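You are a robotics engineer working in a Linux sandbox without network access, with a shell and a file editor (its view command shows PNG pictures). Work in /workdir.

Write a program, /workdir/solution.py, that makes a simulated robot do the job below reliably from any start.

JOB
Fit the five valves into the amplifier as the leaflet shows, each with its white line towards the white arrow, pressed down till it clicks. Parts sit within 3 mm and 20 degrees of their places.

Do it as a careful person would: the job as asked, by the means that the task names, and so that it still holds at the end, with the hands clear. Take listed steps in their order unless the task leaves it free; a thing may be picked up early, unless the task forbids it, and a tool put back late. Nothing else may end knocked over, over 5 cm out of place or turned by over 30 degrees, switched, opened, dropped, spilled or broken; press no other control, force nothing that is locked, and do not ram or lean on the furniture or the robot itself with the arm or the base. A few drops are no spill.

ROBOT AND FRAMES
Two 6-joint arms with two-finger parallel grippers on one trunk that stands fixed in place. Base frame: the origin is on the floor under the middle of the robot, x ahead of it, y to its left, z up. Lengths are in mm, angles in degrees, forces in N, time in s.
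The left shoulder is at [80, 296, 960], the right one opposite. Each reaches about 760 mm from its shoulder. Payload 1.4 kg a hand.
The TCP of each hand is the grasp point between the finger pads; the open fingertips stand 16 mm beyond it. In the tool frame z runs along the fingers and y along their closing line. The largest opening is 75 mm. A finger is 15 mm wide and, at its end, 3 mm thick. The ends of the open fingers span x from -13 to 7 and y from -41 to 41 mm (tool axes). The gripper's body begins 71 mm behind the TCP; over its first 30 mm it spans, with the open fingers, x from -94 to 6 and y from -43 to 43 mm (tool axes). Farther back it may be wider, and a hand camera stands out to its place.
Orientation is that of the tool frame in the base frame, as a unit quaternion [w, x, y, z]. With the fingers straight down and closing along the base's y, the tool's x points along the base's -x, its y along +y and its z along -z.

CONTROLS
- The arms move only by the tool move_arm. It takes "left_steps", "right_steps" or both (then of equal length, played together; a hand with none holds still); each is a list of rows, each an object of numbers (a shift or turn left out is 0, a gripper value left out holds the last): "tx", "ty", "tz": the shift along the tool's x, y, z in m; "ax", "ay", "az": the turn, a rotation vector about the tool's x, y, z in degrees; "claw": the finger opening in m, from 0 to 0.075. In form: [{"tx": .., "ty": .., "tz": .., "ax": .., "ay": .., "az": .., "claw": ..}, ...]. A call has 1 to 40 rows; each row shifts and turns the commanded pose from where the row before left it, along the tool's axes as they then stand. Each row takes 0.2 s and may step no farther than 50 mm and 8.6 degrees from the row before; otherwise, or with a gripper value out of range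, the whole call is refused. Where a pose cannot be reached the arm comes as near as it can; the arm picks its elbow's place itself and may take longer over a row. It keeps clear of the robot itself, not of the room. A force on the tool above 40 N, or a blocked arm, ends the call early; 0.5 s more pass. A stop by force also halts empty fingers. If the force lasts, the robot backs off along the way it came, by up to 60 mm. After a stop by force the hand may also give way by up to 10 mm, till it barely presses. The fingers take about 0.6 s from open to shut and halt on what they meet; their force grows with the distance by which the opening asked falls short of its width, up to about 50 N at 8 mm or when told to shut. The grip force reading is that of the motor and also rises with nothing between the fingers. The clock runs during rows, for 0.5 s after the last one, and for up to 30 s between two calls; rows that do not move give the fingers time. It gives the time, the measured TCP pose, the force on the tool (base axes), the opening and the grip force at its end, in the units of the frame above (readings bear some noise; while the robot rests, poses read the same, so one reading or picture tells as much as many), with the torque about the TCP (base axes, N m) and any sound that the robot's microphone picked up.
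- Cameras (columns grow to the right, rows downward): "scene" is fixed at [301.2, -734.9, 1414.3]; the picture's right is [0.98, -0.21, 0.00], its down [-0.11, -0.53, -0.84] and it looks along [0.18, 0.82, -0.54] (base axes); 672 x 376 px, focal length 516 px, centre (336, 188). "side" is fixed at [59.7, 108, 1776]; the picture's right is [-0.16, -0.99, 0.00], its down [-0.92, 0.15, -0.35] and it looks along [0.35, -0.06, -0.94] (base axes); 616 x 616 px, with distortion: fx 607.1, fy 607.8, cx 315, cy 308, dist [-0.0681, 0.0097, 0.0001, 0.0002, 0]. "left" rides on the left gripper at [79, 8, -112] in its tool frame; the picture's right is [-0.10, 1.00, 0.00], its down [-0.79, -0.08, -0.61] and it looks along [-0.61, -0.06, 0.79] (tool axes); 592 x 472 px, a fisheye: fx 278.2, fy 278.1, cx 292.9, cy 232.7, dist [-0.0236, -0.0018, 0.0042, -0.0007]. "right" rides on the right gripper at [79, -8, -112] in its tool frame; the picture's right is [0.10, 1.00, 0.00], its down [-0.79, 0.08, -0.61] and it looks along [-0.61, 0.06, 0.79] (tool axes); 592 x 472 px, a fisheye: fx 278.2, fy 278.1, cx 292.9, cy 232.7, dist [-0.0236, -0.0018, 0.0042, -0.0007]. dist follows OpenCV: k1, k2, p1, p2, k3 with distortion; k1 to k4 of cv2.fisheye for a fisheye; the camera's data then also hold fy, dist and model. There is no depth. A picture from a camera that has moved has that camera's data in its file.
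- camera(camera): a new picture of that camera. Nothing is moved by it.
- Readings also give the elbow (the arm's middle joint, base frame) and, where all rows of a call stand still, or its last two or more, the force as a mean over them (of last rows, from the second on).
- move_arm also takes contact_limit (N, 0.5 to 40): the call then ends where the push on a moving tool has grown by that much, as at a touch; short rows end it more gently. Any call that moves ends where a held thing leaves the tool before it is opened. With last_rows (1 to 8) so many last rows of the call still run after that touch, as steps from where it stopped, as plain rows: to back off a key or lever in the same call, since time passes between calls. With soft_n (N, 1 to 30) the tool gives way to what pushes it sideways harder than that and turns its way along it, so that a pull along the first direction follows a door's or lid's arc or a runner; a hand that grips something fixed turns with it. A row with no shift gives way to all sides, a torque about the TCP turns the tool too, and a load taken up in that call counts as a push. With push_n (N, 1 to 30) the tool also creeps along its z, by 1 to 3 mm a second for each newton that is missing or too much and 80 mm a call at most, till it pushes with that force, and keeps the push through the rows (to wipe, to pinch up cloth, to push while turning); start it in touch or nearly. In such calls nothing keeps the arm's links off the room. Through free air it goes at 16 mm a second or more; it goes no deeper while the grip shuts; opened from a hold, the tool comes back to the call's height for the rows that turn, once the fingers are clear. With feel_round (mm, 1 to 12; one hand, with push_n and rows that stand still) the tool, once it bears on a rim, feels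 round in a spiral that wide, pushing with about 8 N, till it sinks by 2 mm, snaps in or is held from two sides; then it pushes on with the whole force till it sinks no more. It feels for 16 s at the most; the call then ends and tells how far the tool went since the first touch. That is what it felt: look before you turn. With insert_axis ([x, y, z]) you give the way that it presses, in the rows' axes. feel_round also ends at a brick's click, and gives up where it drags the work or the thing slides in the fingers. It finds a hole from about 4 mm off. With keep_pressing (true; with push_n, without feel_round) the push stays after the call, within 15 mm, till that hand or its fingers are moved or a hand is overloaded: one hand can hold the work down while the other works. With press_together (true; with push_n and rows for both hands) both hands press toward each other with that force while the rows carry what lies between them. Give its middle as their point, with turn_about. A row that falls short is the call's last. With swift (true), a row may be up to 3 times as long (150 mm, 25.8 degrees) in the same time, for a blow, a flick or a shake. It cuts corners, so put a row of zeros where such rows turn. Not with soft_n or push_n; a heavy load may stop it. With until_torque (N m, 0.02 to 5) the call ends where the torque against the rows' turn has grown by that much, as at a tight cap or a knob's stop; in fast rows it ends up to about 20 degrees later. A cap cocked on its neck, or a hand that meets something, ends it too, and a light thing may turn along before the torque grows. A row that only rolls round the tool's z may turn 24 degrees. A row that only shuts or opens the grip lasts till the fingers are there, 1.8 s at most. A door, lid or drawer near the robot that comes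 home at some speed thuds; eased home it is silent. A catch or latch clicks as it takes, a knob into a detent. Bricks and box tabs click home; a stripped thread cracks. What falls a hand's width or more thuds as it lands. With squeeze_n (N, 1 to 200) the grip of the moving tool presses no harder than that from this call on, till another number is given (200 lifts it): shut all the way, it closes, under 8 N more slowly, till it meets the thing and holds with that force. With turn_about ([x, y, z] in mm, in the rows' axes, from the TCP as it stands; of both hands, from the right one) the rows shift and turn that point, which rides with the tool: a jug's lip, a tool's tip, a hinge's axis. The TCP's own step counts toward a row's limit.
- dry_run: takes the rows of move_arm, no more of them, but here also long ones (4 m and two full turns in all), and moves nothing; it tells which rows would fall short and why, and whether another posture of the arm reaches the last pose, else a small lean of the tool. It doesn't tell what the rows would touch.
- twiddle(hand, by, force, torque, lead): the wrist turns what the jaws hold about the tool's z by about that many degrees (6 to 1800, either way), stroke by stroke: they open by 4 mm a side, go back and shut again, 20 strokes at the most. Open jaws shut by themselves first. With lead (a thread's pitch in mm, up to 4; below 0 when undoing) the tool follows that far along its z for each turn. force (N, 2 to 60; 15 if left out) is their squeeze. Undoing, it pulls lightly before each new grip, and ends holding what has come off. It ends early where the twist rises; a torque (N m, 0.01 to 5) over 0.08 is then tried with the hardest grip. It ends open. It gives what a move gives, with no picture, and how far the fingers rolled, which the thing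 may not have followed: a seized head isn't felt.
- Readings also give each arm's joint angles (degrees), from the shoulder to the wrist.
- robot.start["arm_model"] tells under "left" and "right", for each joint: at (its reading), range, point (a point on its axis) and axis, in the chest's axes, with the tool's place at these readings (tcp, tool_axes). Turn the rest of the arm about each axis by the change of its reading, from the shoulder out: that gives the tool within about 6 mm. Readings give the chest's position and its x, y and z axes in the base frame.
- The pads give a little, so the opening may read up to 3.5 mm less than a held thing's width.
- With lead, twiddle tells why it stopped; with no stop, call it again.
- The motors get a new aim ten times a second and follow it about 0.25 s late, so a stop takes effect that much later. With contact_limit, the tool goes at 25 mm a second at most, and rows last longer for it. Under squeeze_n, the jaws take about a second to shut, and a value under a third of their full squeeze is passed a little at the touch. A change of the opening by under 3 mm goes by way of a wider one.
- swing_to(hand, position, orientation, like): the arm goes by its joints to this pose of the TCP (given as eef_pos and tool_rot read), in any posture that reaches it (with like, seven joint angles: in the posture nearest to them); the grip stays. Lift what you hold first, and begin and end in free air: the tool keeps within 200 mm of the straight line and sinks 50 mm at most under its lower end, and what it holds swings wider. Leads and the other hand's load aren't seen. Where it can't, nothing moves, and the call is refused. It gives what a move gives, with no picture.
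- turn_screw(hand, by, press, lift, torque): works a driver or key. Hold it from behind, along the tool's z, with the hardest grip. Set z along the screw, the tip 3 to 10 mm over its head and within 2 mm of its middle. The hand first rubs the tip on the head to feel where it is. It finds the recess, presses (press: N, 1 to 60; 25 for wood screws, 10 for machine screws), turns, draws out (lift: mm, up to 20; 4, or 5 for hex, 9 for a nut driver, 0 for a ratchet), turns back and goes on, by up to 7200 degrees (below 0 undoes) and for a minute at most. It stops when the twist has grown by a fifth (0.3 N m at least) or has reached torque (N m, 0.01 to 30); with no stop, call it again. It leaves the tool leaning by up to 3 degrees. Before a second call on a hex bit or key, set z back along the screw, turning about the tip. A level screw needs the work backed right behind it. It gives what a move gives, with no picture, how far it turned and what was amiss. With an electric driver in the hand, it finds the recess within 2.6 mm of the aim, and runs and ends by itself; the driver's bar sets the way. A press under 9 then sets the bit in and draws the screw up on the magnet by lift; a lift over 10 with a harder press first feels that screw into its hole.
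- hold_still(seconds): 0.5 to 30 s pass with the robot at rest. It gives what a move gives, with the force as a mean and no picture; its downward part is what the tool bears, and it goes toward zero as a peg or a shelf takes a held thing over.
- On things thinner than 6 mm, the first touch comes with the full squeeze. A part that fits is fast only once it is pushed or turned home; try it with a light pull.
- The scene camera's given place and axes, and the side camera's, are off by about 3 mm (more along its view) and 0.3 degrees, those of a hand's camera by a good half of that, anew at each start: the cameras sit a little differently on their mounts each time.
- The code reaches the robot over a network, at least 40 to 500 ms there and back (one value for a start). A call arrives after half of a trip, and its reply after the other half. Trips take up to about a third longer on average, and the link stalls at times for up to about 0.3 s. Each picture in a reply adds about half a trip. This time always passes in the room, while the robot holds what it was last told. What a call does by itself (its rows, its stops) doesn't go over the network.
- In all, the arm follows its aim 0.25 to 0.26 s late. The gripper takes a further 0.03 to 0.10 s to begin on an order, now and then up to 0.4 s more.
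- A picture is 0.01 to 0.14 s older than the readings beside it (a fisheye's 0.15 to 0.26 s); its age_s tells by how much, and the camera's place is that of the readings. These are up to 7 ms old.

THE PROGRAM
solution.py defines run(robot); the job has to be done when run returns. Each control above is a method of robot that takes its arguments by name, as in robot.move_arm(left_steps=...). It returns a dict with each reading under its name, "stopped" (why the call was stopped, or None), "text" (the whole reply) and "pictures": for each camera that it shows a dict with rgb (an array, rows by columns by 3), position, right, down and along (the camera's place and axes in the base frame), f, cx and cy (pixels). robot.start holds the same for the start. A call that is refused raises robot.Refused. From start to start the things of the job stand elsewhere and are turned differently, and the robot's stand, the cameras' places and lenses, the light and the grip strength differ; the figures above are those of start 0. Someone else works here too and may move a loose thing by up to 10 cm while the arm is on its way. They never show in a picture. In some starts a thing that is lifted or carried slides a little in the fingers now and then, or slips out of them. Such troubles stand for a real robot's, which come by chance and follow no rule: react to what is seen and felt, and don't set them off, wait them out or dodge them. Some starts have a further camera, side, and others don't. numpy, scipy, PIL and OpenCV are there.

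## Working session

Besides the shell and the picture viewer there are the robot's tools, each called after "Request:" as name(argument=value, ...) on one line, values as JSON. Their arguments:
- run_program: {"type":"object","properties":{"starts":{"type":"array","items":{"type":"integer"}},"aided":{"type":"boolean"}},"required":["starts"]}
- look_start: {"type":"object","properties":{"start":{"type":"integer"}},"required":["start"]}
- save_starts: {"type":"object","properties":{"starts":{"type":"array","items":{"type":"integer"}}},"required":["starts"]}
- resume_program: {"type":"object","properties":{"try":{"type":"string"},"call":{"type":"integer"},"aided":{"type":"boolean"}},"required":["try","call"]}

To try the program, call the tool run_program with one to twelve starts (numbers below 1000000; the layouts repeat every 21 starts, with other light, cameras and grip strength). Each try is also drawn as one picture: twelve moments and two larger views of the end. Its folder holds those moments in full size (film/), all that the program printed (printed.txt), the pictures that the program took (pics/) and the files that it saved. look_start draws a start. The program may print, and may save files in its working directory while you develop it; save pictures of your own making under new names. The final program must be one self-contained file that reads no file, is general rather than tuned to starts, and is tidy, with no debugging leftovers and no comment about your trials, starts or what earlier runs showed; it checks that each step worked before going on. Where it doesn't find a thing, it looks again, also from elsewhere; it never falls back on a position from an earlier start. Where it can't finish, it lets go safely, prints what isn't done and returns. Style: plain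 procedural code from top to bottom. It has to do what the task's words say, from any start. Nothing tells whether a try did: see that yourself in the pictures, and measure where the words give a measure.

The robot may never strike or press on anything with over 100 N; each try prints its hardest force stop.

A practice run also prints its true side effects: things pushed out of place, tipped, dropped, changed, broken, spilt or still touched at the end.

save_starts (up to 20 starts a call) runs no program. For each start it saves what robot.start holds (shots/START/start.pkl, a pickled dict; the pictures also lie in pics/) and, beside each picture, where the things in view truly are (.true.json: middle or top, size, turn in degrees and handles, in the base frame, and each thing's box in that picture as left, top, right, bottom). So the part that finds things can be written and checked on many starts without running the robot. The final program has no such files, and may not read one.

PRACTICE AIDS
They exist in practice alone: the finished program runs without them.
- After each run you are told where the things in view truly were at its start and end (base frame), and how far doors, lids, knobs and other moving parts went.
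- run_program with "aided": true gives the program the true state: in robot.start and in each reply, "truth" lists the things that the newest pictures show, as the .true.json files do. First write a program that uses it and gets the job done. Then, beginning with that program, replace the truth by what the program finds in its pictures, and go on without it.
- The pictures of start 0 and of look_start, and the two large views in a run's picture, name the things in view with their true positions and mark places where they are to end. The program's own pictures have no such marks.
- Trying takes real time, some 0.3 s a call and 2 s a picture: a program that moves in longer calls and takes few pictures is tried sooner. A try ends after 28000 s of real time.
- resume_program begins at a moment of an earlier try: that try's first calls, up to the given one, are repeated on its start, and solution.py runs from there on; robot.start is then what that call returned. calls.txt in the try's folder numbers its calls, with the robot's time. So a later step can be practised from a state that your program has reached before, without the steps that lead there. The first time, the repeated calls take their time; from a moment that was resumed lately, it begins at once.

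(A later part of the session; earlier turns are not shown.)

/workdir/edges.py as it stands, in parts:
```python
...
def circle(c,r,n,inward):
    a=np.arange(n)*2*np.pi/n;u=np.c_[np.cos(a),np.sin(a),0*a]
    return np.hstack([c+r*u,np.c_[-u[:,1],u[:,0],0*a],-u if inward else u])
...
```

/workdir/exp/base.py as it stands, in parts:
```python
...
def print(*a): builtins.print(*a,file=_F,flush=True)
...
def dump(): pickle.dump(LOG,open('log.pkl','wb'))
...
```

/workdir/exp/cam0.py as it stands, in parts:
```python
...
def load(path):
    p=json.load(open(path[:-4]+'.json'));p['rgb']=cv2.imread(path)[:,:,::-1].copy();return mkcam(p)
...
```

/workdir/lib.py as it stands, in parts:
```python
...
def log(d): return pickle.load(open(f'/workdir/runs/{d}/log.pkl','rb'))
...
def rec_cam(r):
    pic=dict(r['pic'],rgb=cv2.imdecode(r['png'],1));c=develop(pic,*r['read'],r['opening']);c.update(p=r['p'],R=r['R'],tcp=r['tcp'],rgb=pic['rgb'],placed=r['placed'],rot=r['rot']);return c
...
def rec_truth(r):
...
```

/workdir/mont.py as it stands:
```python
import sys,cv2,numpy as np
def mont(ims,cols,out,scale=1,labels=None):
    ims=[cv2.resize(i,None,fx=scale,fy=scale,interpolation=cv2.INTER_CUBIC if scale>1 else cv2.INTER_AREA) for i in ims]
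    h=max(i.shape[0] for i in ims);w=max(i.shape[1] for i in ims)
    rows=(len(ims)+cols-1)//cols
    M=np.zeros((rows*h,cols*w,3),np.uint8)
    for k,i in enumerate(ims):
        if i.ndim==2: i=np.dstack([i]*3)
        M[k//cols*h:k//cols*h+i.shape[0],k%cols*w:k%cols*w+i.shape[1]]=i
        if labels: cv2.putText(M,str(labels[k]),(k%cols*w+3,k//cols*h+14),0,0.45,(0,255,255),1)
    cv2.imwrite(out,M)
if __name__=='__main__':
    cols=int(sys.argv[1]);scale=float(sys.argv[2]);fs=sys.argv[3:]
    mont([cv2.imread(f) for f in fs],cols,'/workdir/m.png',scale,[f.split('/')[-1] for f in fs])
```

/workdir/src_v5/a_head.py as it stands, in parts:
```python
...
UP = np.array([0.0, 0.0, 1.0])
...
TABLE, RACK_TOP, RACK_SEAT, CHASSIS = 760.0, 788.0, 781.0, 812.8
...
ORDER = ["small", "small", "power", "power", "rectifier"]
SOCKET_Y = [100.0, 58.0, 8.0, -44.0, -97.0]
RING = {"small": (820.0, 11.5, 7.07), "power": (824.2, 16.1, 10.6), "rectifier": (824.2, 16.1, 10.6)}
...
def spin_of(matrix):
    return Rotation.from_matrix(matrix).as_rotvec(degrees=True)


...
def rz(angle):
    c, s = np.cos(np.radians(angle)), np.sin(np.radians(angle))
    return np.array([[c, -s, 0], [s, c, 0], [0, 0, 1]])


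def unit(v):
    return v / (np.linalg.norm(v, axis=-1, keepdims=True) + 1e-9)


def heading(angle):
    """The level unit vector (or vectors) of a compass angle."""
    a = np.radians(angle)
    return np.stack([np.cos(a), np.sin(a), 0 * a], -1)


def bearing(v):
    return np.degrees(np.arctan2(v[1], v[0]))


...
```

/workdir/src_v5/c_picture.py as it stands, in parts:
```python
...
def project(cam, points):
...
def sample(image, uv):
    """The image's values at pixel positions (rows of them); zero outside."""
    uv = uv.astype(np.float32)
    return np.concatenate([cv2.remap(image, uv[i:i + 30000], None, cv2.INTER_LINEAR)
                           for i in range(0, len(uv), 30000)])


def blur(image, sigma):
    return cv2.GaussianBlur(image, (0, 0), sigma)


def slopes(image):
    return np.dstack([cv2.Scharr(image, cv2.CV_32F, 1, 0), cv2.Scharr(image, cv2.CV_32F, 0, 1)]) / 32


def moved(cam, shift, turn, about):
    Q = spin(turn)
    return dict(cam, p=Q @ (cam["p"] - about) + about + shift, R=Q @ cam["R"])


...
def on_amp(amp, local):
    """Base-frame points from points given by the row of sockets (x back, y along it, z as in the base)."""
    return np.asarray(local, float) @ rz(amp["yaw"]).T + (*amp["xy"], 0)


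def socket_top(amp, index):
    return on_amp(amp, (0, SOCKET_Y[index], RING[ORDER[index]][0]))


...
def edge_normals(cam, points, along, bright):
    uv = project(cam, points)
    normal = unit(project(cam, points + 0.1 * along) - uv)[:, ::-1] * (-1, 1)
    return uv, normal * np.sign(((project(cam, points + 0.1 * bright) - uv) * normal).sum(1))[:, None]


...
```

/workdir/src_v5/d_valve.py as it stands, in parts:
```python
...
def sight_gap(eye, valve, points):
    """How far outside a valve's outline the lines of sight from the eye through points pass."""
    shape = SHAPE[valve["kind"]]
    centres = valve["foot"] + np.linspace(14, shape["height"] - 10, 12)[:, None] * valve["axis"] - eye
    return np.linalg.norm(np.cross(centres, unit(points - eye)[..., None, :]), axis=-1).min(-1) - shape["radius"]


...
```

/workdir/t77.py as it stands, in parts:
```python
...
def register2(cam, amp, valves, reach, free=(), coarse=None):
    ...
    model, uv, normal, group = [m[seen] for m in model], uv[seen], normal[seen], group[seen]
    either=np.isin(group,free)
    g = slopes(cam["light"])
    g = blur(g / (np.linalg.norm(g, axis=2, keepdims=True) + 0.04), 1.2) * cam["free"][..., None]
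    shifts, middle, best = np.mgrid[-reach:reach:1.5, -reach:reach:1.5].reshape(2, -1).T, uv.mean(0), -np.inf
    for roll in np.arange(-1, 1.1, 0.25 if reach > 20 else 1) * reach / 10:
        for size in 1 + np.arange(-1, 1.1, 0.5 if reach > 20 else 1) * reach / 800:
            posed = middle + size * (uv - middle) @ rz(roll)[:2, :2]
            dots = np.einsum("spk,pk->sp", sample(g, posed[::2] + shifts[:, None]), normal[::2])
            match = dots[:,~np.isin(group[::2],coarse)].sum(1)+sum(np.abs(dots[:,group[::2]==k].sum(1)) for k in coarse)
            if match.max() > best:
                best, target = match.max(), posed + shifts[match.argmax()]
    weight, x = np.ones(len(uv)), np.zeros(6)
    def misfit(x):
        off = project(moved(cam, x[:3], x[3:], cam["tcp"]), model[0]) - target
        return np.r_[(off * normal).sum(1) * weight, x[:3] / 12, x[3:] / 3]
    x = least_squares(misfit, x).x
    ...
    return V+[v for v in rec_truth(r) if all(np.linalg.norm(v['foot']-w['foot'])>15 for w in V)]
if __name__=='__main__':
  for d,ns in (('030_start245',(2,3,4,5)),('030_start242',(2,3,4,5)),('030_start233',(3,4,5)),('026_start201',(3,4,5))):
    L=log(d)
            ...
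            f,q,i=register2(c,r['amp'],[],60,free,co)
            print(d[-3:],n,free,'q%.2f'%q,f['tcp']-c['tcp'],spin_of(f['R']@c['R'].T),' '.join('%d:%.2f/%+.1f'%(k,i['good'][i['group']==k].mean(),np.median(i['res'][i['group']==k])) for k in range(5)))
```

View /workdir/m.png

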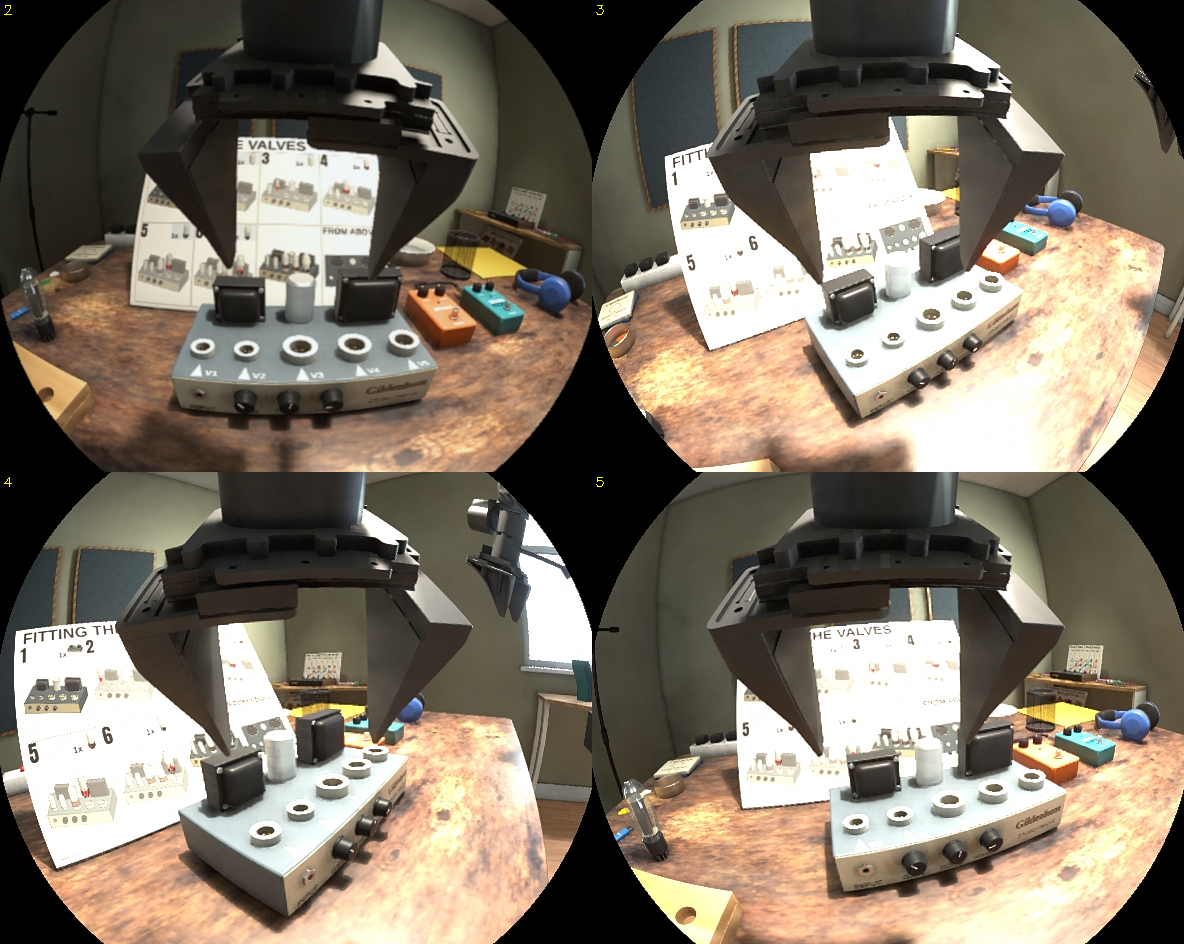

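```bash
cd /workdir && cat > t78.py <<'EOF'
from lib import *
import os
from multiprocessing import Pool
def amp_edges3(amp, eye, glare):
    def arc(centre, radius, angles, sign, group=0):
        return np.hstack([centre + radius * heading(angles), heading(angles + 90), sign * heading(angles), np.full((len(angles),1),group)])
    def segment(a, b, n, bright, group=0):
        a, b = np.array(a), np.array(b)
        along = np.linspace(0.2, 0.8, n)[:, None] * (b - a)
        return np.hstack([a + along, np.tile([*unit(b - a), *bright, group], (n, 1))])
    eye = (eye - (*amp["xy"], 0)) @ rz(amp["yaw"])
    s=1 if glare else -1
    rows = [segment((-38.5, -195, 809.5), (-38.5, 195, 809.5), 24, (0, 0, s), 1)]
    for i, y in enumerate(SOCKET_Y):
        top, outer, bore = RING[ORDER[i]]
        facing = bearing(eye - (0, y, 0))
        rows.append(arc((0, y, CHASSIS), outer, facing + np.arange(-75, 76, 15), s, 2))
        if i >= amp["filled"]:
            rows.append(arc((0, y, top), outer, facing + np.arange(-75, 76, 15), -1,3))
            rows.append(arc((0, y, top), outer, facing + np.arange(90, 271, 15), -1,5))
            rows.append(arc((0, y, top), bore, facing + np.arange(-80, 81, 20), 1,4))
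            rows.append(arc((0, y, top), bore, facing + np.arange(100, 261, 20), 1,6))
        tip, left, right = (-18.4, y, CHASSIS), (-34.3, y + 5.3, CHASSIS), (-34.3, y - 5.3, CHASSIS)
        if not glare: rows += [segment(tip, left, 5, (0, -1, 0)), segment(tip, right, 5, (0, 1, 0)), segment(left, right, 3, (1, 0, 0))]
    rows, turn = np.vstack(rows), rz(amp["yaw"]).T
    return (on_amp(amp, rows[:, :3]), rows[:, 3:6] @ turn, rows[:, 6:9] @ turn), rows[:,9]
def register3(cam, amp, valves, reach, glare, bloom=0):
    model,group = amp_edges3(amp, cam["p"], glare)
    uv, normal = edge_normals(cam, *model)
    seen = sample(cam["free"], uv[None])[0] > 0.99
    for valve in valves:
        seen &= sight_gap(cam["p"], valve, model[0]) > 0
    if seen.sum() < 60:
        return cam, 0.0, None
    model, uv, normal, group = [m[seen] for m in model], uv[seen], normal[seen], group[seen]
    g = slopes(cam["light"])
    g = blur(g / (np.linalg.norm(g, axis=2, keepdims=True) + 0.04), 1.2) * cam["free"][..., None]
    shifts, middle, best = np.mgrid[-reach:reach:1.5, -reach:reach:1.5].reshape(2, -1).T, uv.mean(0), -np.inf
    for roll in np.arange(-1, 1.1, 0.25 if reach > 20 else 1) * reach / 10:
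        for size in 1 + np.arange(-1, 1.1, 0.5 if reach > 20 else 1) * reach / 800:
            posed = middle + size * (uv - middle) @ rz(roll)[:2, :2]
            match = np.einsum("spk,pk->s", sample(g, posed[::2] + shifts[:, None]), normal[::2])
            if match.max() > best:
                best, target = match.max(), posed + shifts[match.argmax()]
    weight, x = np.ones(len(uv)), np.zeros(7)
    def misfit(x):
        off = project(moved(cam, x[:3], x[3:6], cam["tcp"]), model[0]) - target
        return np.r_[((off * normal).sum(1)-x[6]*bloom) * weight, x[:3] / 12, x[3:6] / 3, x[6]]
    x = least_squares(misfit, x).x
    for search in (4, 3, 2, 1.5, 1.5):
        uv, normal = edge_normals(moved(cam, x[:3], x[3:6], cam["tcp"]), *model)
        steps = np.arange(-search - 1.5, search + 1.51, 0.25)
        profile = sample(cam["grey"], uv[:, None] + steps[:, None] * normal[:, None])
        rise, steps = profile[:, 4:] - profile[:, :-4], steps[2:-2]
        peak = (rise * np.exp(-0.5 * (steps / (search + 0.5)) ** 2)).argmax(1)
        height = rise[np.arange(len(uv)), peak]
        top = (np.maximum(rise - 0.6 * height[:, None], 0) + 1e-9) * (np.abs(steps - steps[peak, None]) <= 1.25)
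        target, weight = uv + normal * (top @ steps / top.sum(1))[:, None], height > 4
        x = least_squares(misfit, x, loss="cauchy", f_scale=0.2 + 0.2 * search, max_nfev=12).x
    fitted = dict(moved(cam, x[:3], x[3:6], cam["tcp"]), tcp=cam["tcp"] + x[:3], share=seen.mean())
    res=misfit(x)[:-7];good=weight & (np.abs(res) < 0.6)
    return fitted, np.mean(good), dict(group=group,res=res,weight=weight,good=good,height=height,bloom=x[6],model=model)
def valves_of(r):
    V=[dict(kind=ORDER[i],foot=on_amp(r['amp'],(0,SOCKET_Y[i],CHASSIS)),axis=UP) for i in range(r['filled'] or 0)]
    return V+[v for v in rec_truth(r) if all(np.linalg.norm(v['foot']-w['foot'])>15 for w in V)]
if __name__=='__main__':
  for d,ns in (('030_start245',(2,3,4,5)),('030_start242',(2,3,4,5)),('030_start233',(3,4,5)),('026_start201',(3,4,5))):
    L=log(d)
    for n in ns:
        r=L[n];c=rec_cam(r)
        for gl,bl in ((0,0),(1,0),(1,1)):
            f,q,i=register3(c,r['amp'],[],60,gl,bl)
            print(d[-3:],n,gl,bl,'q%.2f b%.2f'%(q,i['bloom']),f['tcp']-c['tcp'],spin_of(f['R']@c['R'].T),' '.join('%d:%.2f/%+.1f'%(k,i['good'][i['group']==k].mean(),np.median(i['res'][i['group']==k])) for k in range(7) if (i['group']==k).any()))
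EOF
OMP_NUM_THREADS=1 python3 t78.py
```

```text
245 2 0 0 q0.64 b0.00 [ 0. -0.  0.] [0. 0. 0.] 0:0.95/+0.3 1:0.00/+0.0 2:0.00/+0.0 3:1.00/+0.1 4:0.96/+0.1 5:1.00/+0.1 6:0.00/+1.3
245 2 1 0 q0.72 b0.00 [-9.2  0.5 -5. ] [-0.1 -4.4 -0.1] 1:1.00/-0.3 2:0.71/-0.2 3:0.93/+0.2 4:0.93/+0.3 5:0.22/+1.2 6:0.84/+0.4
245 2 1 1 q0.72 b0.25 [-8.2  0.3 -4.6] [-0.1 -4.  -0. ] 1:0.42/-0.7 2:0.53/-0.5 3:0.98/-0.1 4:0.98/-0.0 5:0.42/+0.7 6:1.00/+0.2
245 3 0 0 q0.19 b0.00 [ -6.6 -21.   45.7] [ 3.  -0.2  2.5] 0:0.40/+0.0 1:0.71/-0.0 2:0.16/+0.0 3:0.20/+0.0 4:0.00/+0.0 5:0.08/+0.0 6:0.02/+0.0
245 3 1 0 q0.54 b0.00 [-9.8 -2.4 -4.5] [ 3.3 -1.   3.2] 1:1.00/-0.0 2:0.85/+0.1 3:0.62/+0.2 4:0.53/+0.6 5:0.05/+0.0 6:0.53/+0.6
245 3 1 1 q0.62 b0.34 [-11.6  -1.2  -7.2] [ 2.8 -2.1  2.9] 1:0.96/-0.3 2:0.82/-0.2 3:0.65/+0.0 4:0.69/+0.3 5:0.06/+0.0 6:0.87/+0.2
245 4 0 0 q0.19 b0.00 [33.5 -3.3  9.4] [-0.2  9.5  1. ] 0:0.34/+0.0 1:0.25/+0.3 2:0.25/+0.0 3:0.20/+0.0 4:0.04/+0.0 5:0.15/+0.0 6:0.07/+0.0
245 4 1 0 q0.49 b0.00 [-5.8 -1.5 -6.1] [ 2.  -0.5  2.6] 1:0.96/-0.2 2:0.75/-0.2 3:0.75/+0.3 4:0.31/+0.7 5:0.08/+1.5 6:0.38/+0.7
245 4 1 1 q0.55 b0.61 [-4.6 -1.3 -5.2] [2.  0.7 2.7] 1:0.29/-0.8 2:0.13/-0.9 3:0.82/-0.1 4:0.93/-0.0 5:0.35/+0.8 6:0.76/+0.3
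245 5 0 0 q0.18 b0.00 [-14.   -3.2  25.9] [-7.3 -2.2 -7. ] 0:0.43/+0.1 1:0.25/+0.0 2:0.25/+0.0 3:0.09/+0.5 4:0.00/+0.0 5:0.12/+0.0 6:0.04/+0.0
245 5 1 0 q0.52 b0.00 [-4.5  1.4 -8.2] [ 2.1 -1.9  2.6] 1:1.00/-0.1 2:0.84/-0.0 3:0.71/+0.3 4:0.29/+0.8 5:0.03/+1.8 6:0.56/+0.5
245 5 1 1 q0.57 b0.54 [ -2.    3.5 -10.6] [ 1.4 -2.1  1.9] 1:0.46/-0.6 2:0.35/-0.7 3:0.89/-0.0 4:0.89/+0.1 5:0.12/+1.2 6:0.87/+0.2
242 2 0 0 q0.67 b0.00 [-0.1 -0.  -0. ] [ 0. -0.  0.] 0:0.98/+0.2 1:0.00/+2.4 2:0.09/-0.8 3:1.00/+0.1 4:0.96/-0.1 5:0.98/+0.2 6:0.11/+1.1
242 2 1 0 q0.72 b0.00 [-7.7  0.1 -4.3] [-0.  -3.8 -0. ] 1:0.88/-0.5 2:0.55/-0.4 3:1.00/+0.1 4:0.98/+0.1 5:0.23/+1.1 6:0.98/+0.3
242 2 1 1 q0.71 b0.12 [-7.4 -0.  -4. ] [ 0.  -3.6  0. ] 1:0.54/-0.6 2:0.49/-0.5 3:1.00/-0.0 4:1.00/-0.0 5:0.32/+0.9 6:1.00/+0.2
242 3 0 0 q0.58 b0.00 [-0.1 -0.   0.2] [0. 0. 0.] 0:0.86/+0.3 1:0.00/+0.0 2:0.00/+0.0 3:0.89/+0.3 4:0.71/+0.5 5:1.00/+0.1 6:0.04/+1.3
242 3 1 0 q0.67 b0.00 [-2.9 -0.4 -0.1] [ 0.2 -0.7  0.3] 1:0.79/-0.5 2:0.62/-0.5 3:0.96/+0.2 4:0.51/+0.6 5:0.92/+0.3 6:0.11/+1.2
242 3 1 1 q0.78 b0.46 [-8.2  0.  -5.9] [ 0.  -3.4  0.1] 1:0.92/-0.2 2:0.18/-0.9 3:0.93/-0.1 4:0.98/+0.1 5:0.86/+0.3 6:0.93/+0.3
242 4 0 0 q0.53 b0.00 [-0.  0.  0.] [ 0. -0.  0.] 0:0.69/+0.3 1:0.00/+0.0 2:0.00/+0.0 3:0.82/+0.2 4:0.80/+0.3 5:0.94/+0.2 6:0.02/+1.2
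242 4 1 0 q0.67 b0.00 [-2.9  0.7  2.3] [ 0.4 -0.1  0.5] 1:1.00/-0.2 2:0.67/-0.4 3:0.89/+0.1 4:0.71/+0.5 5:0.75/+0.4 6:0.09/+1.1
242 4 1 1 q0.76 b0.43 [-6.6  1.1 -0.2] [ 0.3 -2.1  0.5] 1:0.92/-0.3 2:0.11/-0.9 3:0.93/-0.1 4:1.00/+0.0 5:0.95/+0.2 6:0.76/+0.4
242 5 0 0 q0.58 b0.00 [-0.1 -0.1 -0. ] [ 0. -0.  0.] 0:0.89/+0.3 1:0.00/+0.0 2:0.00/+0.0 3:0.85/+0.3 4:0.82/+0.4 5:1.00/+0.1 6:0.00/+1.5
242 5 1 0 q0.64 b0.00 [-2.  -0.  -2.2] [-0.  -1.2 -0. ] 1:0.92/-0.5 2:0.31/-0.7 3:0.85/+0.3 4:0.84/+0.4 5:0.91/+0.4 6:0.02/+1.2
242 5 1 1 q0.73 b0.48 [-5.7  0.3 -5.8] [-0.  -3.2 -0.1] 1:1.00/-0.3 2:0.04/-1.2 3:0.84/-0.1 4:0.98/-0.0 5:0.77/+0.4 6:1.00/+0.3
233 3 0 0 q0.58 b0.00 [-0.1 -0.   0. ] [ 0. -0.  0.] 0:0.86/+0.3 1:0.00/+0.0 2:0.00/+0.0 3:0.89/+0.2 4:0.80/+0.3 5:0.98/+0.1 6:0.02/+1.2
233 3 1 0 q0.69 b0.00 [-3.1 -0.6  0.8] [ 0.3 -0.7  0.2] 1:0.25/-0.8 2:0.76/-0.3 3:0.91/+0.2 4:0.80/+0.4 5:0.94/+0.3 6:0.09/+1.0
233 3 1 1 q0.81 b0.36 [-9.4 -0.2 -2.4] [ 0.2 -3.3  0.3] 1:0.00/-0.9 2:0.64/-0.5 3:1.00/-0.1 4:0.96/+0.1 5:0.95/+0.3 6:0.84/+0.4
233 4 0 0 q0.54 b0.00 [-0.  0.  0.] [-0.  0. -0.] 0:0.74/+0.4 1:0.00/+0.0 2:0.00/+0.0 3:0.76/+0.2 4:0.76/+0.3 5:0.97/+0.2 6:0.09/+1.3
233 4 1 0 q0.68 b0.00 [-3.4  1.3  3.3] [ 0.7 -0.1  0.6] 1:1.00/-0.3 2:0.65/-0.4 3:0.85/+0.1 4:0.76/+0.4 5:0.75/+0.4 6:0.13/+1.1
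233 4 1 1 q0.73 b0.42 [-6.5  1.8  1.7] [ 0.5 -2.   0.6] 1:0.71/-0.4 2:0.15/-0.8 3:0.95/-0.1 4:0.93/-0.0 5:1.00/+0.2 6:0.62/+0.5
233 5 0 0 q0.62 b0.00 [-0. -0.  0.] [0. 0. 0.] 0:0.95/+0.3 1:0.00/+0.0 2:0.00/+0.0 3:0.89/+0.3 4:0.91/+0.4 5:1.00/+0.1 6:0.02/+1.4
233 5 1 0 q0.64 b0.00 [-1.1 -0.3 -0.4] [ 0.1 -0.5  0.1] 1:0.00/-1.0 2:0.60/-0.5 3:0.91/+0.2 4:0.80/+0.4 5:1.00/+0.3 6:0.02/+1.3
233 5 1 1 q0.71 b0.42 [-8.3  0.  -6.2] [-0.1 -4.1  0.1] 1:0.92/-0.4 2:0.20/-0.8 3:0.89/-0.0 4:1.00/+0.0 5:0.52/+0.6 6:1.00/+0.2
201 3 0 0 q0.68 b0.00 [-0.   0.  -0.1] [-0. -0.  0.] 0:0.91/+0.2 1:0.00/+2.1 2:0.35/+0.0 3:0.82/+0.3 4:0.91/+0.3 5:1.00/+0.2 6:0.24/+1.1
201 3 1 0 q0.59 b0.00 [ 3.8  1.7 -2.1] [-0.8  0.4 -0.6] 1:0.21/+0.0 2:0.25/+0.0 3:0.93/+0.1 4:0.62/+0.5 5:0.88/+0.3 6:0.33/+0.9
201 3 1 1 q0.70 b0.40 [-1.3  1.5 -3.5] [-0.6 -1.3 -0.4] 1:0.17/+0.0 2:0.07/+0.0 3:0.96/-0.2 4:0.98/+0.0 5:0.94/+0.1 6:0.82/+0.3
201 4 0 0 q0.58 b0.00 [-0.1  0.   0. ] [ 0. -0.  0.] 0:0.71/+0.3 1:0.00/+2.3 2:0.24/+0.0 3:0.84/+0.3 4:0.76/+0.4 5:0.82/+0.3 6:0.31/+1.1
201 4 1 0 q0.58 b0.00 [ 0.5 -0.2 -0.4] [-0.1 -0.  -0.1] 1:0.25/+0.0 2:0.33/+0.0 3:0.91/+0.2 4:0.69/+0.4 5:0.78/+0.3 6:0.29/+1.1
201 4 1 1 q0.71 b0.44 [-3.   0.7 -0.4] [ 0.  -1.4  0.3] 1:0.38/+0.0 2:0.11/+0.0 3:1.00/-0.2 4:0.87/+0.0 5:0.94/+0.1 6:0.80/+0.3
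201 5 0 0 q0.69 b0.00 [-0. -0. -0.] [ 0. -0.  0.] 0:0.91/+0.1 1:0.00/+2.3 2:0.47/+0.0 3:0.84/+0.4 4:0.93/+0.2 5:0.98/+0.2 6:0.16/+1.2
201 5 1 0 q0.57 b0.00 [1.9 1.  0.4] [-0.3  0.5 -0.3] 1:0.25/+0.0 2:0.13/+0.0 3:0.91/+0.2 4:0.78/+0.4 5:0.91/+0.2 6:0.20/+1.1
201 5 1 1 q0.69 b0.43 [-2.   1.  -2.4] [-0.3 -1.4 -0.2] 1:0.25/+0.0 2:0.00/+0.0 3:0.96/-0.1 4:0.98/-0.1 5:0.94/+0.1 6:0.78/+0.3
```

```bash
cd /workdir && cat > t79.py <<'EOF'
import re,glob,numpy as np
for d in sorted(glob.glob('runs/02[5689]_*')+glob.glob('runs/030_*')):
    Q={'l':[],'r':[]}
    for l in open(d+'/log.txt'):
        m=re.search(r'pic \d+ (.) .*reg\d+ q([\d.]+) s([\d.]+)',l)
        if m and float(m[3])>0.4: Q[m[1]].append(float(m[2]))
    print(d[5:],' | '.join('%s n%3d med %.2f p10 %.2f low %2d'%(h,len(q),np.median(q),np.percentile(q,10),np.sum(np.array(q)<0.5)) for h,q in Q.items() if q))
EOF
python3 t79.py
```

```text
025_start170 l n 45 med 0.67 p10 0.58 low  2 | r n 46 med 0.66 p10 0.55 low  1
025_start171 l n 89 med 0.62 p10 0.59 low  4 | r n 91 med 0.69 p10 0.66 low  1
025_start172 l n 36 med 0.64 p10 0.56 low  2 | r n 45 med 0.68 p10 0.59 low  0
025_start173 l n 48 med 0.65 p10 0.35 low  9 | r n 40 med 0.69 p10 0.61 low  1
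025_start174 l n 57 med 0.69 p10 0.61 low  0 | r n 55 med 0.75 p10 0.72 low  0
025_start179 l n 38 med 0.58 p10 0.24 low  7 | r n 40 med 0.72 p10 0.67 low  0
025_start183 l n 73 med 0.60 p10 0.54 low  7 | r n 76 med 0.63 p10 0.56 low  3
025_start186 l n105 med 0.62 p10 0.59 low  0 | r n111 med 0.71 p10 0.68 low  0
026_start172 l n 50 med 0.66 p10 0.62 low  0 | r n 60 med 0.69 p10 0.63 low  0
026_start186 l n 31 med 0.66 p10 0.60 low  2 | r n 44 med 0.74 p10 0.62 low  0
026_start196 l n 35 med 0.61 p10 0.49 low  4 | r n 55 med 0.76 p10 0.70 low  1
026_start197 l n 32 med 0.65 p10 0.50 low  3 | r n 38 med 0.69 p10 0.63 low  0
026_start198 l n 78 med 0.62 p10 0.51 low  6 | r n 93 med 0.73 p10 0.66 low  0
026_start201 l n 66 med 0.55 p10 0.42 low 19 | r n 71 med 0.73 p10 0.67 low  0
026_start202 l n 37 med 0.67 p10 0.55 low  1 | r n 39 med 0.69 p10 0.63 low  0
026_start203 l n 31 med 0.59 p10 0.44 low  6 | r n 33 med 0.74 p10 0.69 low  0
026_start205 l n 44 med 0.65 p10 0.59 low  1 | r n 57 med 0.65 p10 0.62 low  0
026_start206 l n 42 med 0.61 p10 0.33 low  8 | r n 39 med 0.67 p10 0.61 low  1
026_start208 l n 32 med 0.62 p10 0.48 low  6 | r n 39 med 0.76 p10 0.70 low  0
026_start209 l n 58 med 0.54 p10 0.45 low 18 | r n 81 med 0.66 p10 0.61 low  0
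028_start210 l n 86 med 0.66 p10 0.59 low  2 | r n123 med 0.72 p10 0.66 low  1
028_start211 l n124 med 0.62 p10 0.56 low  3 | r n220 med 0.68 p10 0.61 low  5
028_start212 l n133 med 0.63 p10 0.55 low 11 | r n198 med 0.67 p10 0.56 low 12
028_start213 l n 83 med 0.60 p10 0.54 low  3 | r n117 med 0.64 p10 0.56 low  7
028_start215 l n 97 med 0.58 p10 0.51 low  5 | r n149 med 0.67 p10 0.60 low  1
028_start216 l n 33 med 0.64 p10 0.63 low  0 | r n 40 med 0.69 p10 0.66 low  0
028_start219 l n 52 med 0.62 p10 0.58 low  2 | r n 83 med 0.66 p10 0.50 low  8
028_start220 l n 87 med 0.62 p10 0.50 low  8 | r n126 med 0.73 p10 0.67 low  2
028_start221 l n 49 med 0.62 p10 0.25 low  7 | r n 57 med 0.67 p10 0.64 low  0
028_start226 l n 59 med 0.57 p10 0.48 low  7 | r n 72 med 0.71 p10 0.63 low  0
028_start228 l n 89 med 0.68 p10 0.61 low  2 | r n133 med 0.76 p10 0.68 low  3
028_start230 l n118 med 0.65 p10 0.61 low  0 | r n212 med 0.66 p10 0.59 low  3
029_start210 l n 49 med 0.66 p10 0.58 low  4 | r n 64 med 0.73 p10 0.61 low  1
029_start219 l n 38 med 0.64 p10 0.59 low  1 | r n 47 med 0.69 p10 0.60 low  0
030_start231 l n 42 med 0.64 p10 0.57 low  4 | r n 64 med 0.68 p10 0.57 low  2
030_start232 l n 37 med 0.57 p10 0.50 low  4 | r n 46 med 0.73 p10 0.66 low  0
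030_start233 l n 41 med 0.55 p10 0.38 low 15 | r n 47 med 0.63 p10 0.50 low  5
030_start234 l n 33 med 0.60 p10 0.53 low  3 | r n 32 med 0.68 p10 0.65 low  0
030_start236 l n 37 med 0.67 p10 0.62 low  1 | r n 45 med 0.73 p10 0.62 low  0
030_start237 l n 40 med 0.68 p10 0.54 low  3 | r n 34 med 0.70 p10 0.64 low  0
030_start238 l n 36 med 0.61 p10 0.51 low  4 | r n 43 med 0.68 p10 0.59 low  0
030_start241 l n 38 med 0.55 p10 0.45 low 12 | r n 39 med 0.77 p10 0.73 low  0
030_start242 l n 44 med 0.53 p10 0.24 low 11 | r n 46 med 0.68 p10 0.56 low  1
030_start245 l n  3 med 0.19 p10 0.18 low  3 | r n  3 med 0.64 p10 0.62 low  0
030_start247 l n 39 med 0.67 p10 0.58 low  1 | r n 36 med 0.75 p10 0.74 low  0
030_start249 l n 39 med 0.62 p10 0.56 low  2 | r n 65 med 0.66 p10 0.55 low  3
```

```bash
cd /workdir && cat > t80.py <<'EOF'
from t78 import *
ims=[];lab=[]
for d,n in (('030_start245',2),('030_start245',4),('030_start242',4),('030_start241',1)):
    r=log(d)[n];c=rec_cam(r)
    if not r['placed']: c,q,i=register3(c,r['amp'],[],60,1)
    m,g=amp_edges3(r['amp'],c['p'],0)
    pts=on_amp(r['amp'],[(0,58,820),(0,8,824),(-30,30,812)])
    uv=project(c,pts).mean(0).astype(int);s=7;lo=uv-(42,28);im=cv2.resize(c['rgb'][lo[1]:lo[1]+56,lo[0]:lo[0]+84,::-1],None,fx=s,fy=s,interpolation=cv2.INTER_CUBIC)
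    for u,k in zip(project(c,m[0]),g): cv2.circle(im,tuple(((u-lo+.5)*s).astype(int).tolist()),1,(0,0,255),-1)
    ims.append(im[::-1,::-1].copy());lab.append(f'{d[-3:]} {n}')
mont(ims,2,'m.png',labels=lab)
EOF
OMP_NUM_THREADS=1 python3 t80.py
```

```text
(no output)
```

View /workdir/m.png

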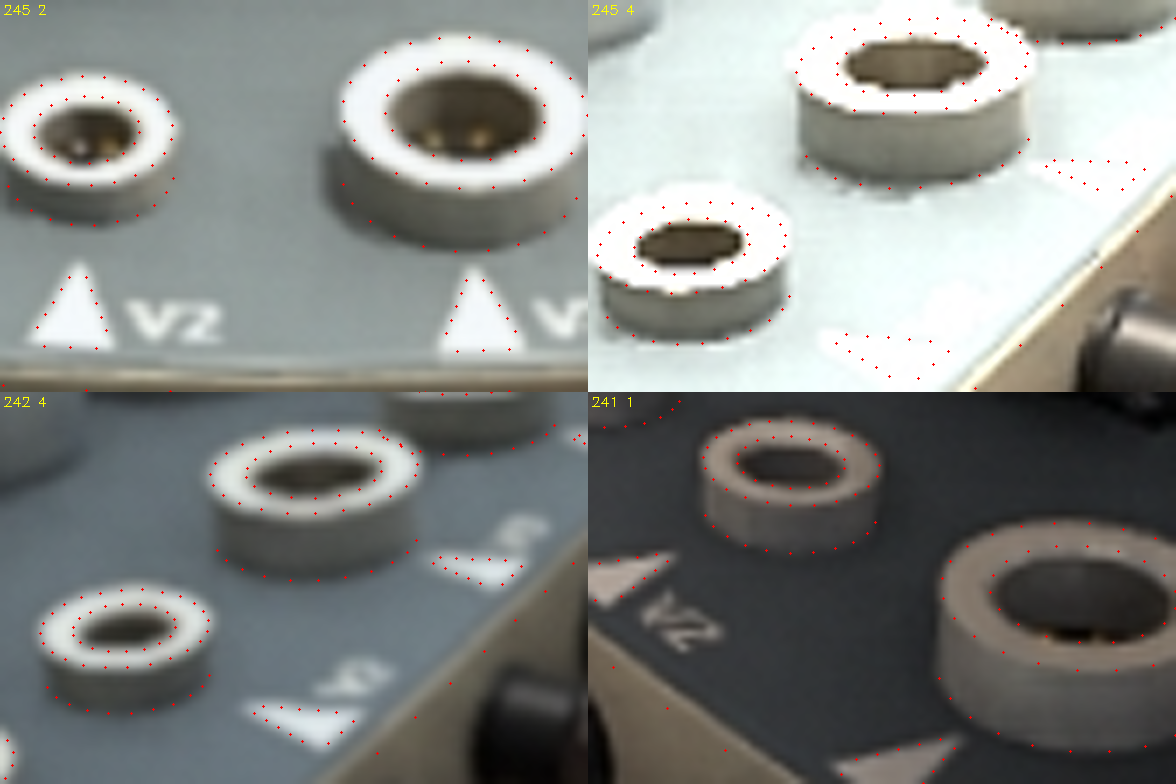

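```bash
cd /workdir && cat > t81.py <<'EOF'
from t78 import *
def one(d):
    L=log(d);out=[]
    C=[r for r in L if r['placed'] and r['share'] and r['share']>0.55 and not r['load']]
    rnd=np.random.default_rng(0)
    for r in [C[i] for i in rnd.permutation(len(C))[:14]]:
        c=rec_cam(r);amp=r['amp'];model,group=amp_edges3(amp,c['p'],0)
        uv,normal=edge_normals(c,*model);seen=sample(c['clear'],uv[None])[0]>.99
        for v in valves_of(r): seen&=sight_gap(c['p'],v,model[0])>2
        steps=np.arange(-3.5,3.51,.25);prof=sample(c['grey'],uv[:,None]+steps[:,None]*normal[:,None])
        rise0,st=prof[:,4:]-prof[:,:-4],steps[2:-2]
        loc=(model[0]-(*amp['xy'],0))@rz(amp['yaw']);sock=np.abs(loc[:,1:2]-SOCKET_Y).argmin(1)
        jb=((project(c,model[0]+.1*model[2])-uv)*normal).sum(1)*10;jz=((project(c,model[0]+.1*UP)-uv)*normal).sum(1)*10;jx=((project(c,model[0]+.1*heading(amp['yaw']))-uv)*normal).sum(1)*10
        for sg in (1,-1):
            rise=sg*rise0;peak=(rise*np.exp(-.5*(st/2.5)**2)).argmax(1);h=rise[np.arange(len(uv)),peak]
            top=(np.maximum(rise-.6*h[:,None],0)+1e-9)*(np.abs(st-st[peak,None])<=1.25);off=top@st/top.sum(1)
            for k in range(7):
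                m=seen&(group==k)
                if m.sum()>5 and sg*rise0[m][:,6:-6].sum()>0:
                    out+=[(k,sg,sock[i]>1,off[i],h[i],jb[i],jz[i],jx[i],r['hand']=='left') for i in np.where(m&(h>5))[0]]
    return out
if __name__=='__main__':
    D=sorted(os.path.basename(x) for x in glob.glob('runs/030_*')+glob.glob('runs/026_*')+glob.glob('runs/028_*'))
    A=np.array(sum(Pool(2).map(one,D),[]));np.save('t81.npy',A)
    np.set_printoptions(precision=2)
    for k in range(7):
      for sg in (1,-1):
        for big in ((0,1) if k>1 else (None,)):
            a=A[(A[:,0]==k)&(A[:,1]==sg)&((A[:,2]==big) if big is not None else True)]
            if len(a)<100: continue
            J=np.c_[a[:,7],a[:,6]] if k==1 else np.c_[a[:,5],a[:,6]]
            x=least_squares(lambda x:J@x-a[:,3],np.zeros(2),loss='cauchy',f_scale=.4).x
            print(k,sg,big,len(a),'med off %.2f'%np.median(a[:,3]),'h %.0f'%np.median(a[:,4]),'fit (bright or x, z)',x,'good before %.2f after %.2f'%(np.mean(abs(a[:,3])<.6),np.mean(abs(J@x-a[:,3])<.6)))
EOF
OMP_NUM_THREADS=1 python3 t81.py
```

```text
0 1 None 30120 med off -0.12 h 40 fit (bright or x, z) [-0.11 -0.06] good before 0.92 after 0.94
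1 1 None 515 med off -1.32 h 18 fit (bright or x, z) [0.66 3.03] good before 0.36 after 0.81
1 -1 None 9327 med off -0.57 h 13 fit (bright or x, z) [-0.06  0.97] good before 0.43 after 0.76
2 1 0 4080 med off 0.16 h 10 fit (bright or x, z) [-0.06  0.26] good before 0.74 after 0.79
2 1 1 4798 med off 0.12 h 10 fit (bright or x, z) [-0.2   0.42] good before 0.74 after 0.77
2 -1 0 1963 med off -0.94 h 10 fit (bright or x, z) [-0.01 -1.08] good before 0.21 after 0.67
2 -1 1 6235 med off -0.54 h 18 fit (bright or x, z) [-0.71 -0.26] good before 0.46 after 0.65
3 1 0 3343 med off -0.11 h 42 fit (bright or x, z) [ 0.04 -0.2 ] good before 0.90 after 0.93
3 1 1 11620 med off -0.20 h 48 fit (bright or x, z) [ 0.03 -0.31] good before 0.84 after 0.91
4 1 0 2548 med off 0.01 h 51 fit (bright or x, z) [0.1  0.08] good before 0.96 after 0.95
4 1 1 9510 med off -0.13 h 55 fit (bright or x, z) [-0.05  0.07] good before 0.91 after 0.92
5 1 0 3495 med off -0.16 h 45 fit (bright or x, z) [-0.    0.26] good before 0.96 after 0.98
5 1 1 12963 med off -0.18 h 50 fit (bright or x, z) [-0.09  0.2 ] good before 0.95 after 0.98
6 1 0 2402 med off -0.89 h 48 fit (bright or x, z) [-0.14 -1.11] good before 0.23 after 0.92
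6 1 1 9158 med off -1.06 h 54 fit (bright or x, z) [-0.18 -1.34] good before 0.12 after 0.89
```

```bash
cd /workdir && cat > reg4.py <<'EOF'
def amp_edges(amp, eye):
    """Points on the amplifier's edges as seen from the eye, the directions along them and to their brighter sides,
    and their sorts. The chassis looks anything from black to white, so not every sort shows in a picture."""
    def arc(sort, centre, radius, angles, sign):
        return np.c_[centre + radius * heading(angles), heading(angles + 90), sign * heading(angles), 0 * angles + sort]

    def segment(sort, a, b, n, bright):
        a, b = np.array(a), np.array(b)
        return np.c_[a + np.linspace(0.2, 0.8, n)[:, None] * (b - a), np.tile([*unit(b - a), *bright, sort], (n, 1))]

    eye = (eye - (*amp["xy"], 0)) @ rz(amp["yaw"])
    rows = [segment(0, (-38.5, -195, 810.5), (-38.5, 195, 810.5), 24, UP)]
    for i, y in enumerate(SOCKET_Y):
        top, outer, bore = RING[ORDER[i]]
        near = bearing(eye - (0, y, 0)) + np.arange(-75, 76, 15)
        tip, left, right = (-18.4, y, CHASSIS), (-34.3, y + 5.3, CHASSIS), (-34.3, y - 5.3, CHASSIS)
        rows += [segment(1, tip, left, 5, (0, -1, 0)), segment(1, tip, right, 5, (0, 1, 0)), segment(1, left, right, 3, (1, 0, 0)),
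                 arc(2, (0, y, CHASSIS + 0.3), outer, near, -1), arc(3, (0, y, CHASSIS - 0.5), outer + 0.5, near, 1)]
        if i >= amp["filled"]:
            rows += [arc(4, (0, y, top), outer, near + 180, -1), arc(5, (0, y, top), outer, near, -1),
                     arc(5, (0, y, top), bore, near, 1), arc(5, (0, y, top - 1.2), bore - 0.15, near + 180, 1)]
    rows, turn = np.vstack(rows), rz(amp["yaw"]).T
    return on_amp(amp, rows[:, :3]), rows[:, 3:6] @ turn, rows[:, 6:9] @ turn, np.eye(6)[rows[:, 9].astype(int)]


def register(cam, amp, valves, reach):
    """The camera, moved to where the amplifier's edges say it is, and the share of them that fit."""
    *model, sorts = amp_edges(amp, cam["p"])
    uv, normal = edge_normals(cam, *model)
    seen = sample(cam["free"], uv[None])[0] > 0.99
    for valve in valves:
        seen &= sight_gap(cam["p"], valve, model[0]) > 0
    if seen.sum() < 70:
        return cam, 0.0
    model, sorts, uv, normal = [m[seen] for m in model], sorts[seen], uv[seen], normal[seen]
    g = slopes(cam["light"])
    g = blur(g / (np.linalg.norm(g, axis=2, keepdims=True) + 0.04), 1.2) * cam["free"][..., None]
    shifts, middle, best = np.mgrid[-reach:reach:1.5, -reach:reach:1.5].reshape(2, -1).T, uv.mean(0), -np.inf
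    for roll in np.arange(-1, 1.1, 0.25 if reach > 20 else 1) * reach / 10:
        for size in 1 + np.arange(-1, 1.1, 0.5 if reach > 20 else 1) * reach / 800:
            posed = middle + size * (uv - middle) @ rz(roll)[:2, :2]
            by_sort = np.einsum("spk,pk->sp", sample(g, posed[::2] + shifts[:, None]), normal[::2]) @ sorts[::2]
            match = np.maximum(by_sort, 0).sum(1)
            if match.max() > best:
                best, target, shown = match.max(), posed + shifts[match.argmax()], sorts @ (by_sort[match.argmax()] > 0)
    weight, x = shown, np.zeros(7)

    def misfit(x):
        off = project(moved(cam, x[:3], x[3:6], cam["tcp"]), model[0]) - target
        return np.r_[((off * normal).sum(1) - BLOOM * x[6]) * weight, x / (12, 12, 12, 3, 3, 3, 1)]

    x = least_squares(misfit, x).x
    for search in (4, 3, 2, 1.5, 1.5):
        uv, normal = edge_normals(moved(cam, x[:3], x[3:6], cam["tcp"]), *model)
        steps = np.arange(-search - 1.5, search + 1.51, 0.25)
        profile = sample(cam["grey"], uv[:, None] + steps[:, None] * normal[:, None])
        rise, steps = profile[:, 4:] - profile[:, :-4], steps[2:-2]
        peak = (rise * np.exp(-0.5 * (steps / (search + 0.5)) ** 2)).argmax(1)
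        height = rise[np.arange(len(uv)), peak]
        top = (np.maximum(rise - 0.6 * height[:, None], 0) + 1e-9) * (np.abs(steps - steps[peak, None]) <= 1.25)
        target, weight = uv + normal * (top @ steps / top.sum(1))[:, None], (height > 4) * shown
        x = least_squares(misfit, x, loss="cauchy", f_scale=0.2 + 0.2 * search, max_nfev=12).x
    fitted = dict(moved(cam, x[:3], x[3:6], cam["tcp"]), tcp=cam["tcp"] + x[:3], share=seen.mean(), bloom=x[6], shown=shown @ sorts > 0)
    return fitted, np.mean(weight * (np.abs(misfit(x)[:-7]) < 0.6))
EOF
cat > t82.py <<'EOF'
from lib import *
import os,lib
from multiprocessing import Pool
old=register
G=dict(vars(lib));exec(open('reg4.py').read(),G);new=G['register']
def valves_of(r):
    V=[dict(kind=ORDER[i],foot=on_amp(r['amp'],(0,SOCKET_Y[i],CHASSIS)),axis=UP) for i in range(r['filled'] or 0)]
    return V+[v for v in rec_truth(r) if all(np.linalg.norm(v['foot']-w['foot'])>15 for w in V)]
def one(d):
    import re
    L=log(d);out=[];rnd=np.random.default_rng(0)
    tried={int(m[1]):float(m[2]) for l in open(f'runs/{d}/log.txt') for m in [re.search(r'pic (\d+) . .*reg\d+ q([\d.]+)',l)] if m}
    good=[n for n in tried if L[n]['placed'] and n>0];bad=[n for n in tried if not L[n]['placed'] and tried[n]>0]
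    for n in list(rnd.permutation(good)[:14])+list(rnd.permutation(bad)[:6]):
        r=L[n];c0=rec_cam(r);V=valves_of(r);amp=r['amp']
        s=rnd.normal(0,2,3);c=dict(moved(c0,s,rnd.normal(0,.7,3),c0['tcp']),tcp=c0['tcp']+s) if r['placed'] else c0
        row=dict(d=d,n=n,hand=r['hand'],placed=r['placed'],q0=tried[n],filled=r['filled'],by=r['by'])
        seat=socket_top(amp,min(r['filled'],4));back=rz(-amp['yaw'])
        for name,f,b in (('old',old,0),('new',new,0),('bloom',new,1)):
            G['BLOOM']=b;F,q=f(c,amp,V,15 if n>6 else 60)
            Q=F['R']@c0['R'].T;at=Q@(seat-c0['p'])+F['p']-seat
            row[name]=dict(q=q,at=at,rot=spin_of(Q),share=F.get('share',0),bloom=F.get('bloom',0),shown=F.get('shown'))
            if r['placed'] and name!='new':
                wrong=dict(amp,xy=amp['xy']+heading(rnd.uniform(0,360))[:2]*rnd.uniform(30,60));row[name]['wrong']=f(c,wrong,V,15)[1]
        out.append(row)
    return out
if __name__=='__main__':
    D=sorted(os.path.basename(x) for x in glob.glob('runs/030_*')+glob.glob('runs/026_*')+glob.glob('runs/029_*'))
    A=sum(Pool(2).map(one,D),[]);pickle.dump(A,open('t82.pkl','wb'))
EOF
cat > t83.py <<'EOF'
import pickle,numpy as np
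np.set_printoptions(precision=2,suppress=True,linewidth=170)
A=pickle.load(open('t82.pkl','rb'))
for h in ('left','right'):
  for k in ('old','new','bloom'):
    a=[r[k] for r in A if r['placed'] and r['hand']==h and r[k]['q']>0]
    at=np.array([x['at'] for x in a]);rot=np.array([x['rot'] for x in a])
    print(h,k,len(a),'q',np.percentile([x['q'] for x in a],[1,10,50]),'at',np.median(at,0),np.percentile(abs(at),90,0),'rot',np.median(rot,0),np.percentile(abs(rot),90,0),'bloom',np.percentile([x['bloom'] for x in a],[10,50,90]))
for k in ('old','bloom'): print('wrong',k,np.percentile([r[k]['wrong'] for r in A if r['placed']],[50,90,99,100]))
B=[r for r in A if not r['placed']]
for k in ('old','new','bloom'): print('unplaced',k,np.histogram([r[k]['q'] for r in B],np.arange(0,.9,.1))[0])
for r in B:
    if r['d'].endswith('245'): print(r['n'],[(round(r[k]['q'],2),r[k]['at'],r[k]['rot'],r[k]['shown']*1) for k in ('new','bloom')])
EOF
time OMP_NUM_THREADS=1 python3 t82.py; python3 t83.py
```

```text
left old 155 q [0.38 0.53 0.63] at [-0.  0. -0.] [0.4  0.64 0.41] rot [0.   0.01 0.  ] [0.11 0.23 0.1 ] bloom [0. 0. 0.]
left new 155 q [0.43 0.51 0.65] at [ 0.45 -0.09 -0.15] [2.87 4.98 3.05] rot [-0.04 -0.16 -0.02] [0.47 0.75 0.44] bloom [0. 0. 0.]
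left bloom 155 q [0.46 0.53 0.66] at [ 0.25 -0.01 -0.01] [2.54 4.31 2.75] rot [-0.02 -0.23  0.01] [0.45 0.93 0.4 ] bloom [-0.03  0.13  0.29]
right old 197 q [0.52 0.63 0.7 ] at [-0. -0.  0.] [0.11 0.06 0.09] rot [ 0. -0.  0.] [0.04 0.1  0.06] bloom [0. 0. 0.]
right new 197 q [0.54 0.62 0.69] at [-0.02  0.01  0.07] [0.68 0.85 0.66] rot [ 0.06 -0.26  0.  ] [0.26 0.86 0.29] bloom [0. 0. 0.]
right bloom 197 q [0.53 0.62 0.7 ] at [-0.02  0.01  0.08] [0.63 0.64 0.64] rot [ 0.05 -0.26  0.  ] [0.25 0.82 0.28] bloom [-0.06  0.05  0.16]
wrong old [0.18 0.35 0.64 0.74]
wrong bloom [0.16 0.43 0.75 0.78]
unplaced old [ 0  8 12 15 61 13  1  0]
unplaced new [ 0  0  1  2 22 55 25  5]
unplaced bloom [ 0  0  0  1  5 40 49 15]
5 [(np.float64(0.43), array([-2.79,  9.28, -4.94]), array([2.23, 2.69, 2.59]), array([1, 1, 0, 1, 1, 1])), (np.float64(0.58), array([-0.01,  9.35, -6.81]), array([1.59, 2.03, 1.87]), array([1, 1, 0, 1, 1, 1]))]
3 [(np.float64(0.4), array([-6.35,  9.48, -5.01]), array([2.72, 1.93, 2.59]), array([1, 1, 0, 1, 0, 1])), (np.float64(0.51), array([-5.88,  9.44, -5.68]), array([2.55, 1.93, 2.42]), array([1, 1, 0, 1, 0, 1]))]
4 [(np.float64(0.43), array([-4.63,  3.01, -7.44]), array([1.91, 4.43, 2.25]), array([1, 1, 0, 1, 1, 1])), (np.float64(0.59), array([-3.64,  2.45, -8.18]), array([1.66, 3.54, 2.14]), array([1, 1, 0, 1, 1, 1]))]
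real	2m28.797s
user	4m37.535s
sys	0m8.014s
```

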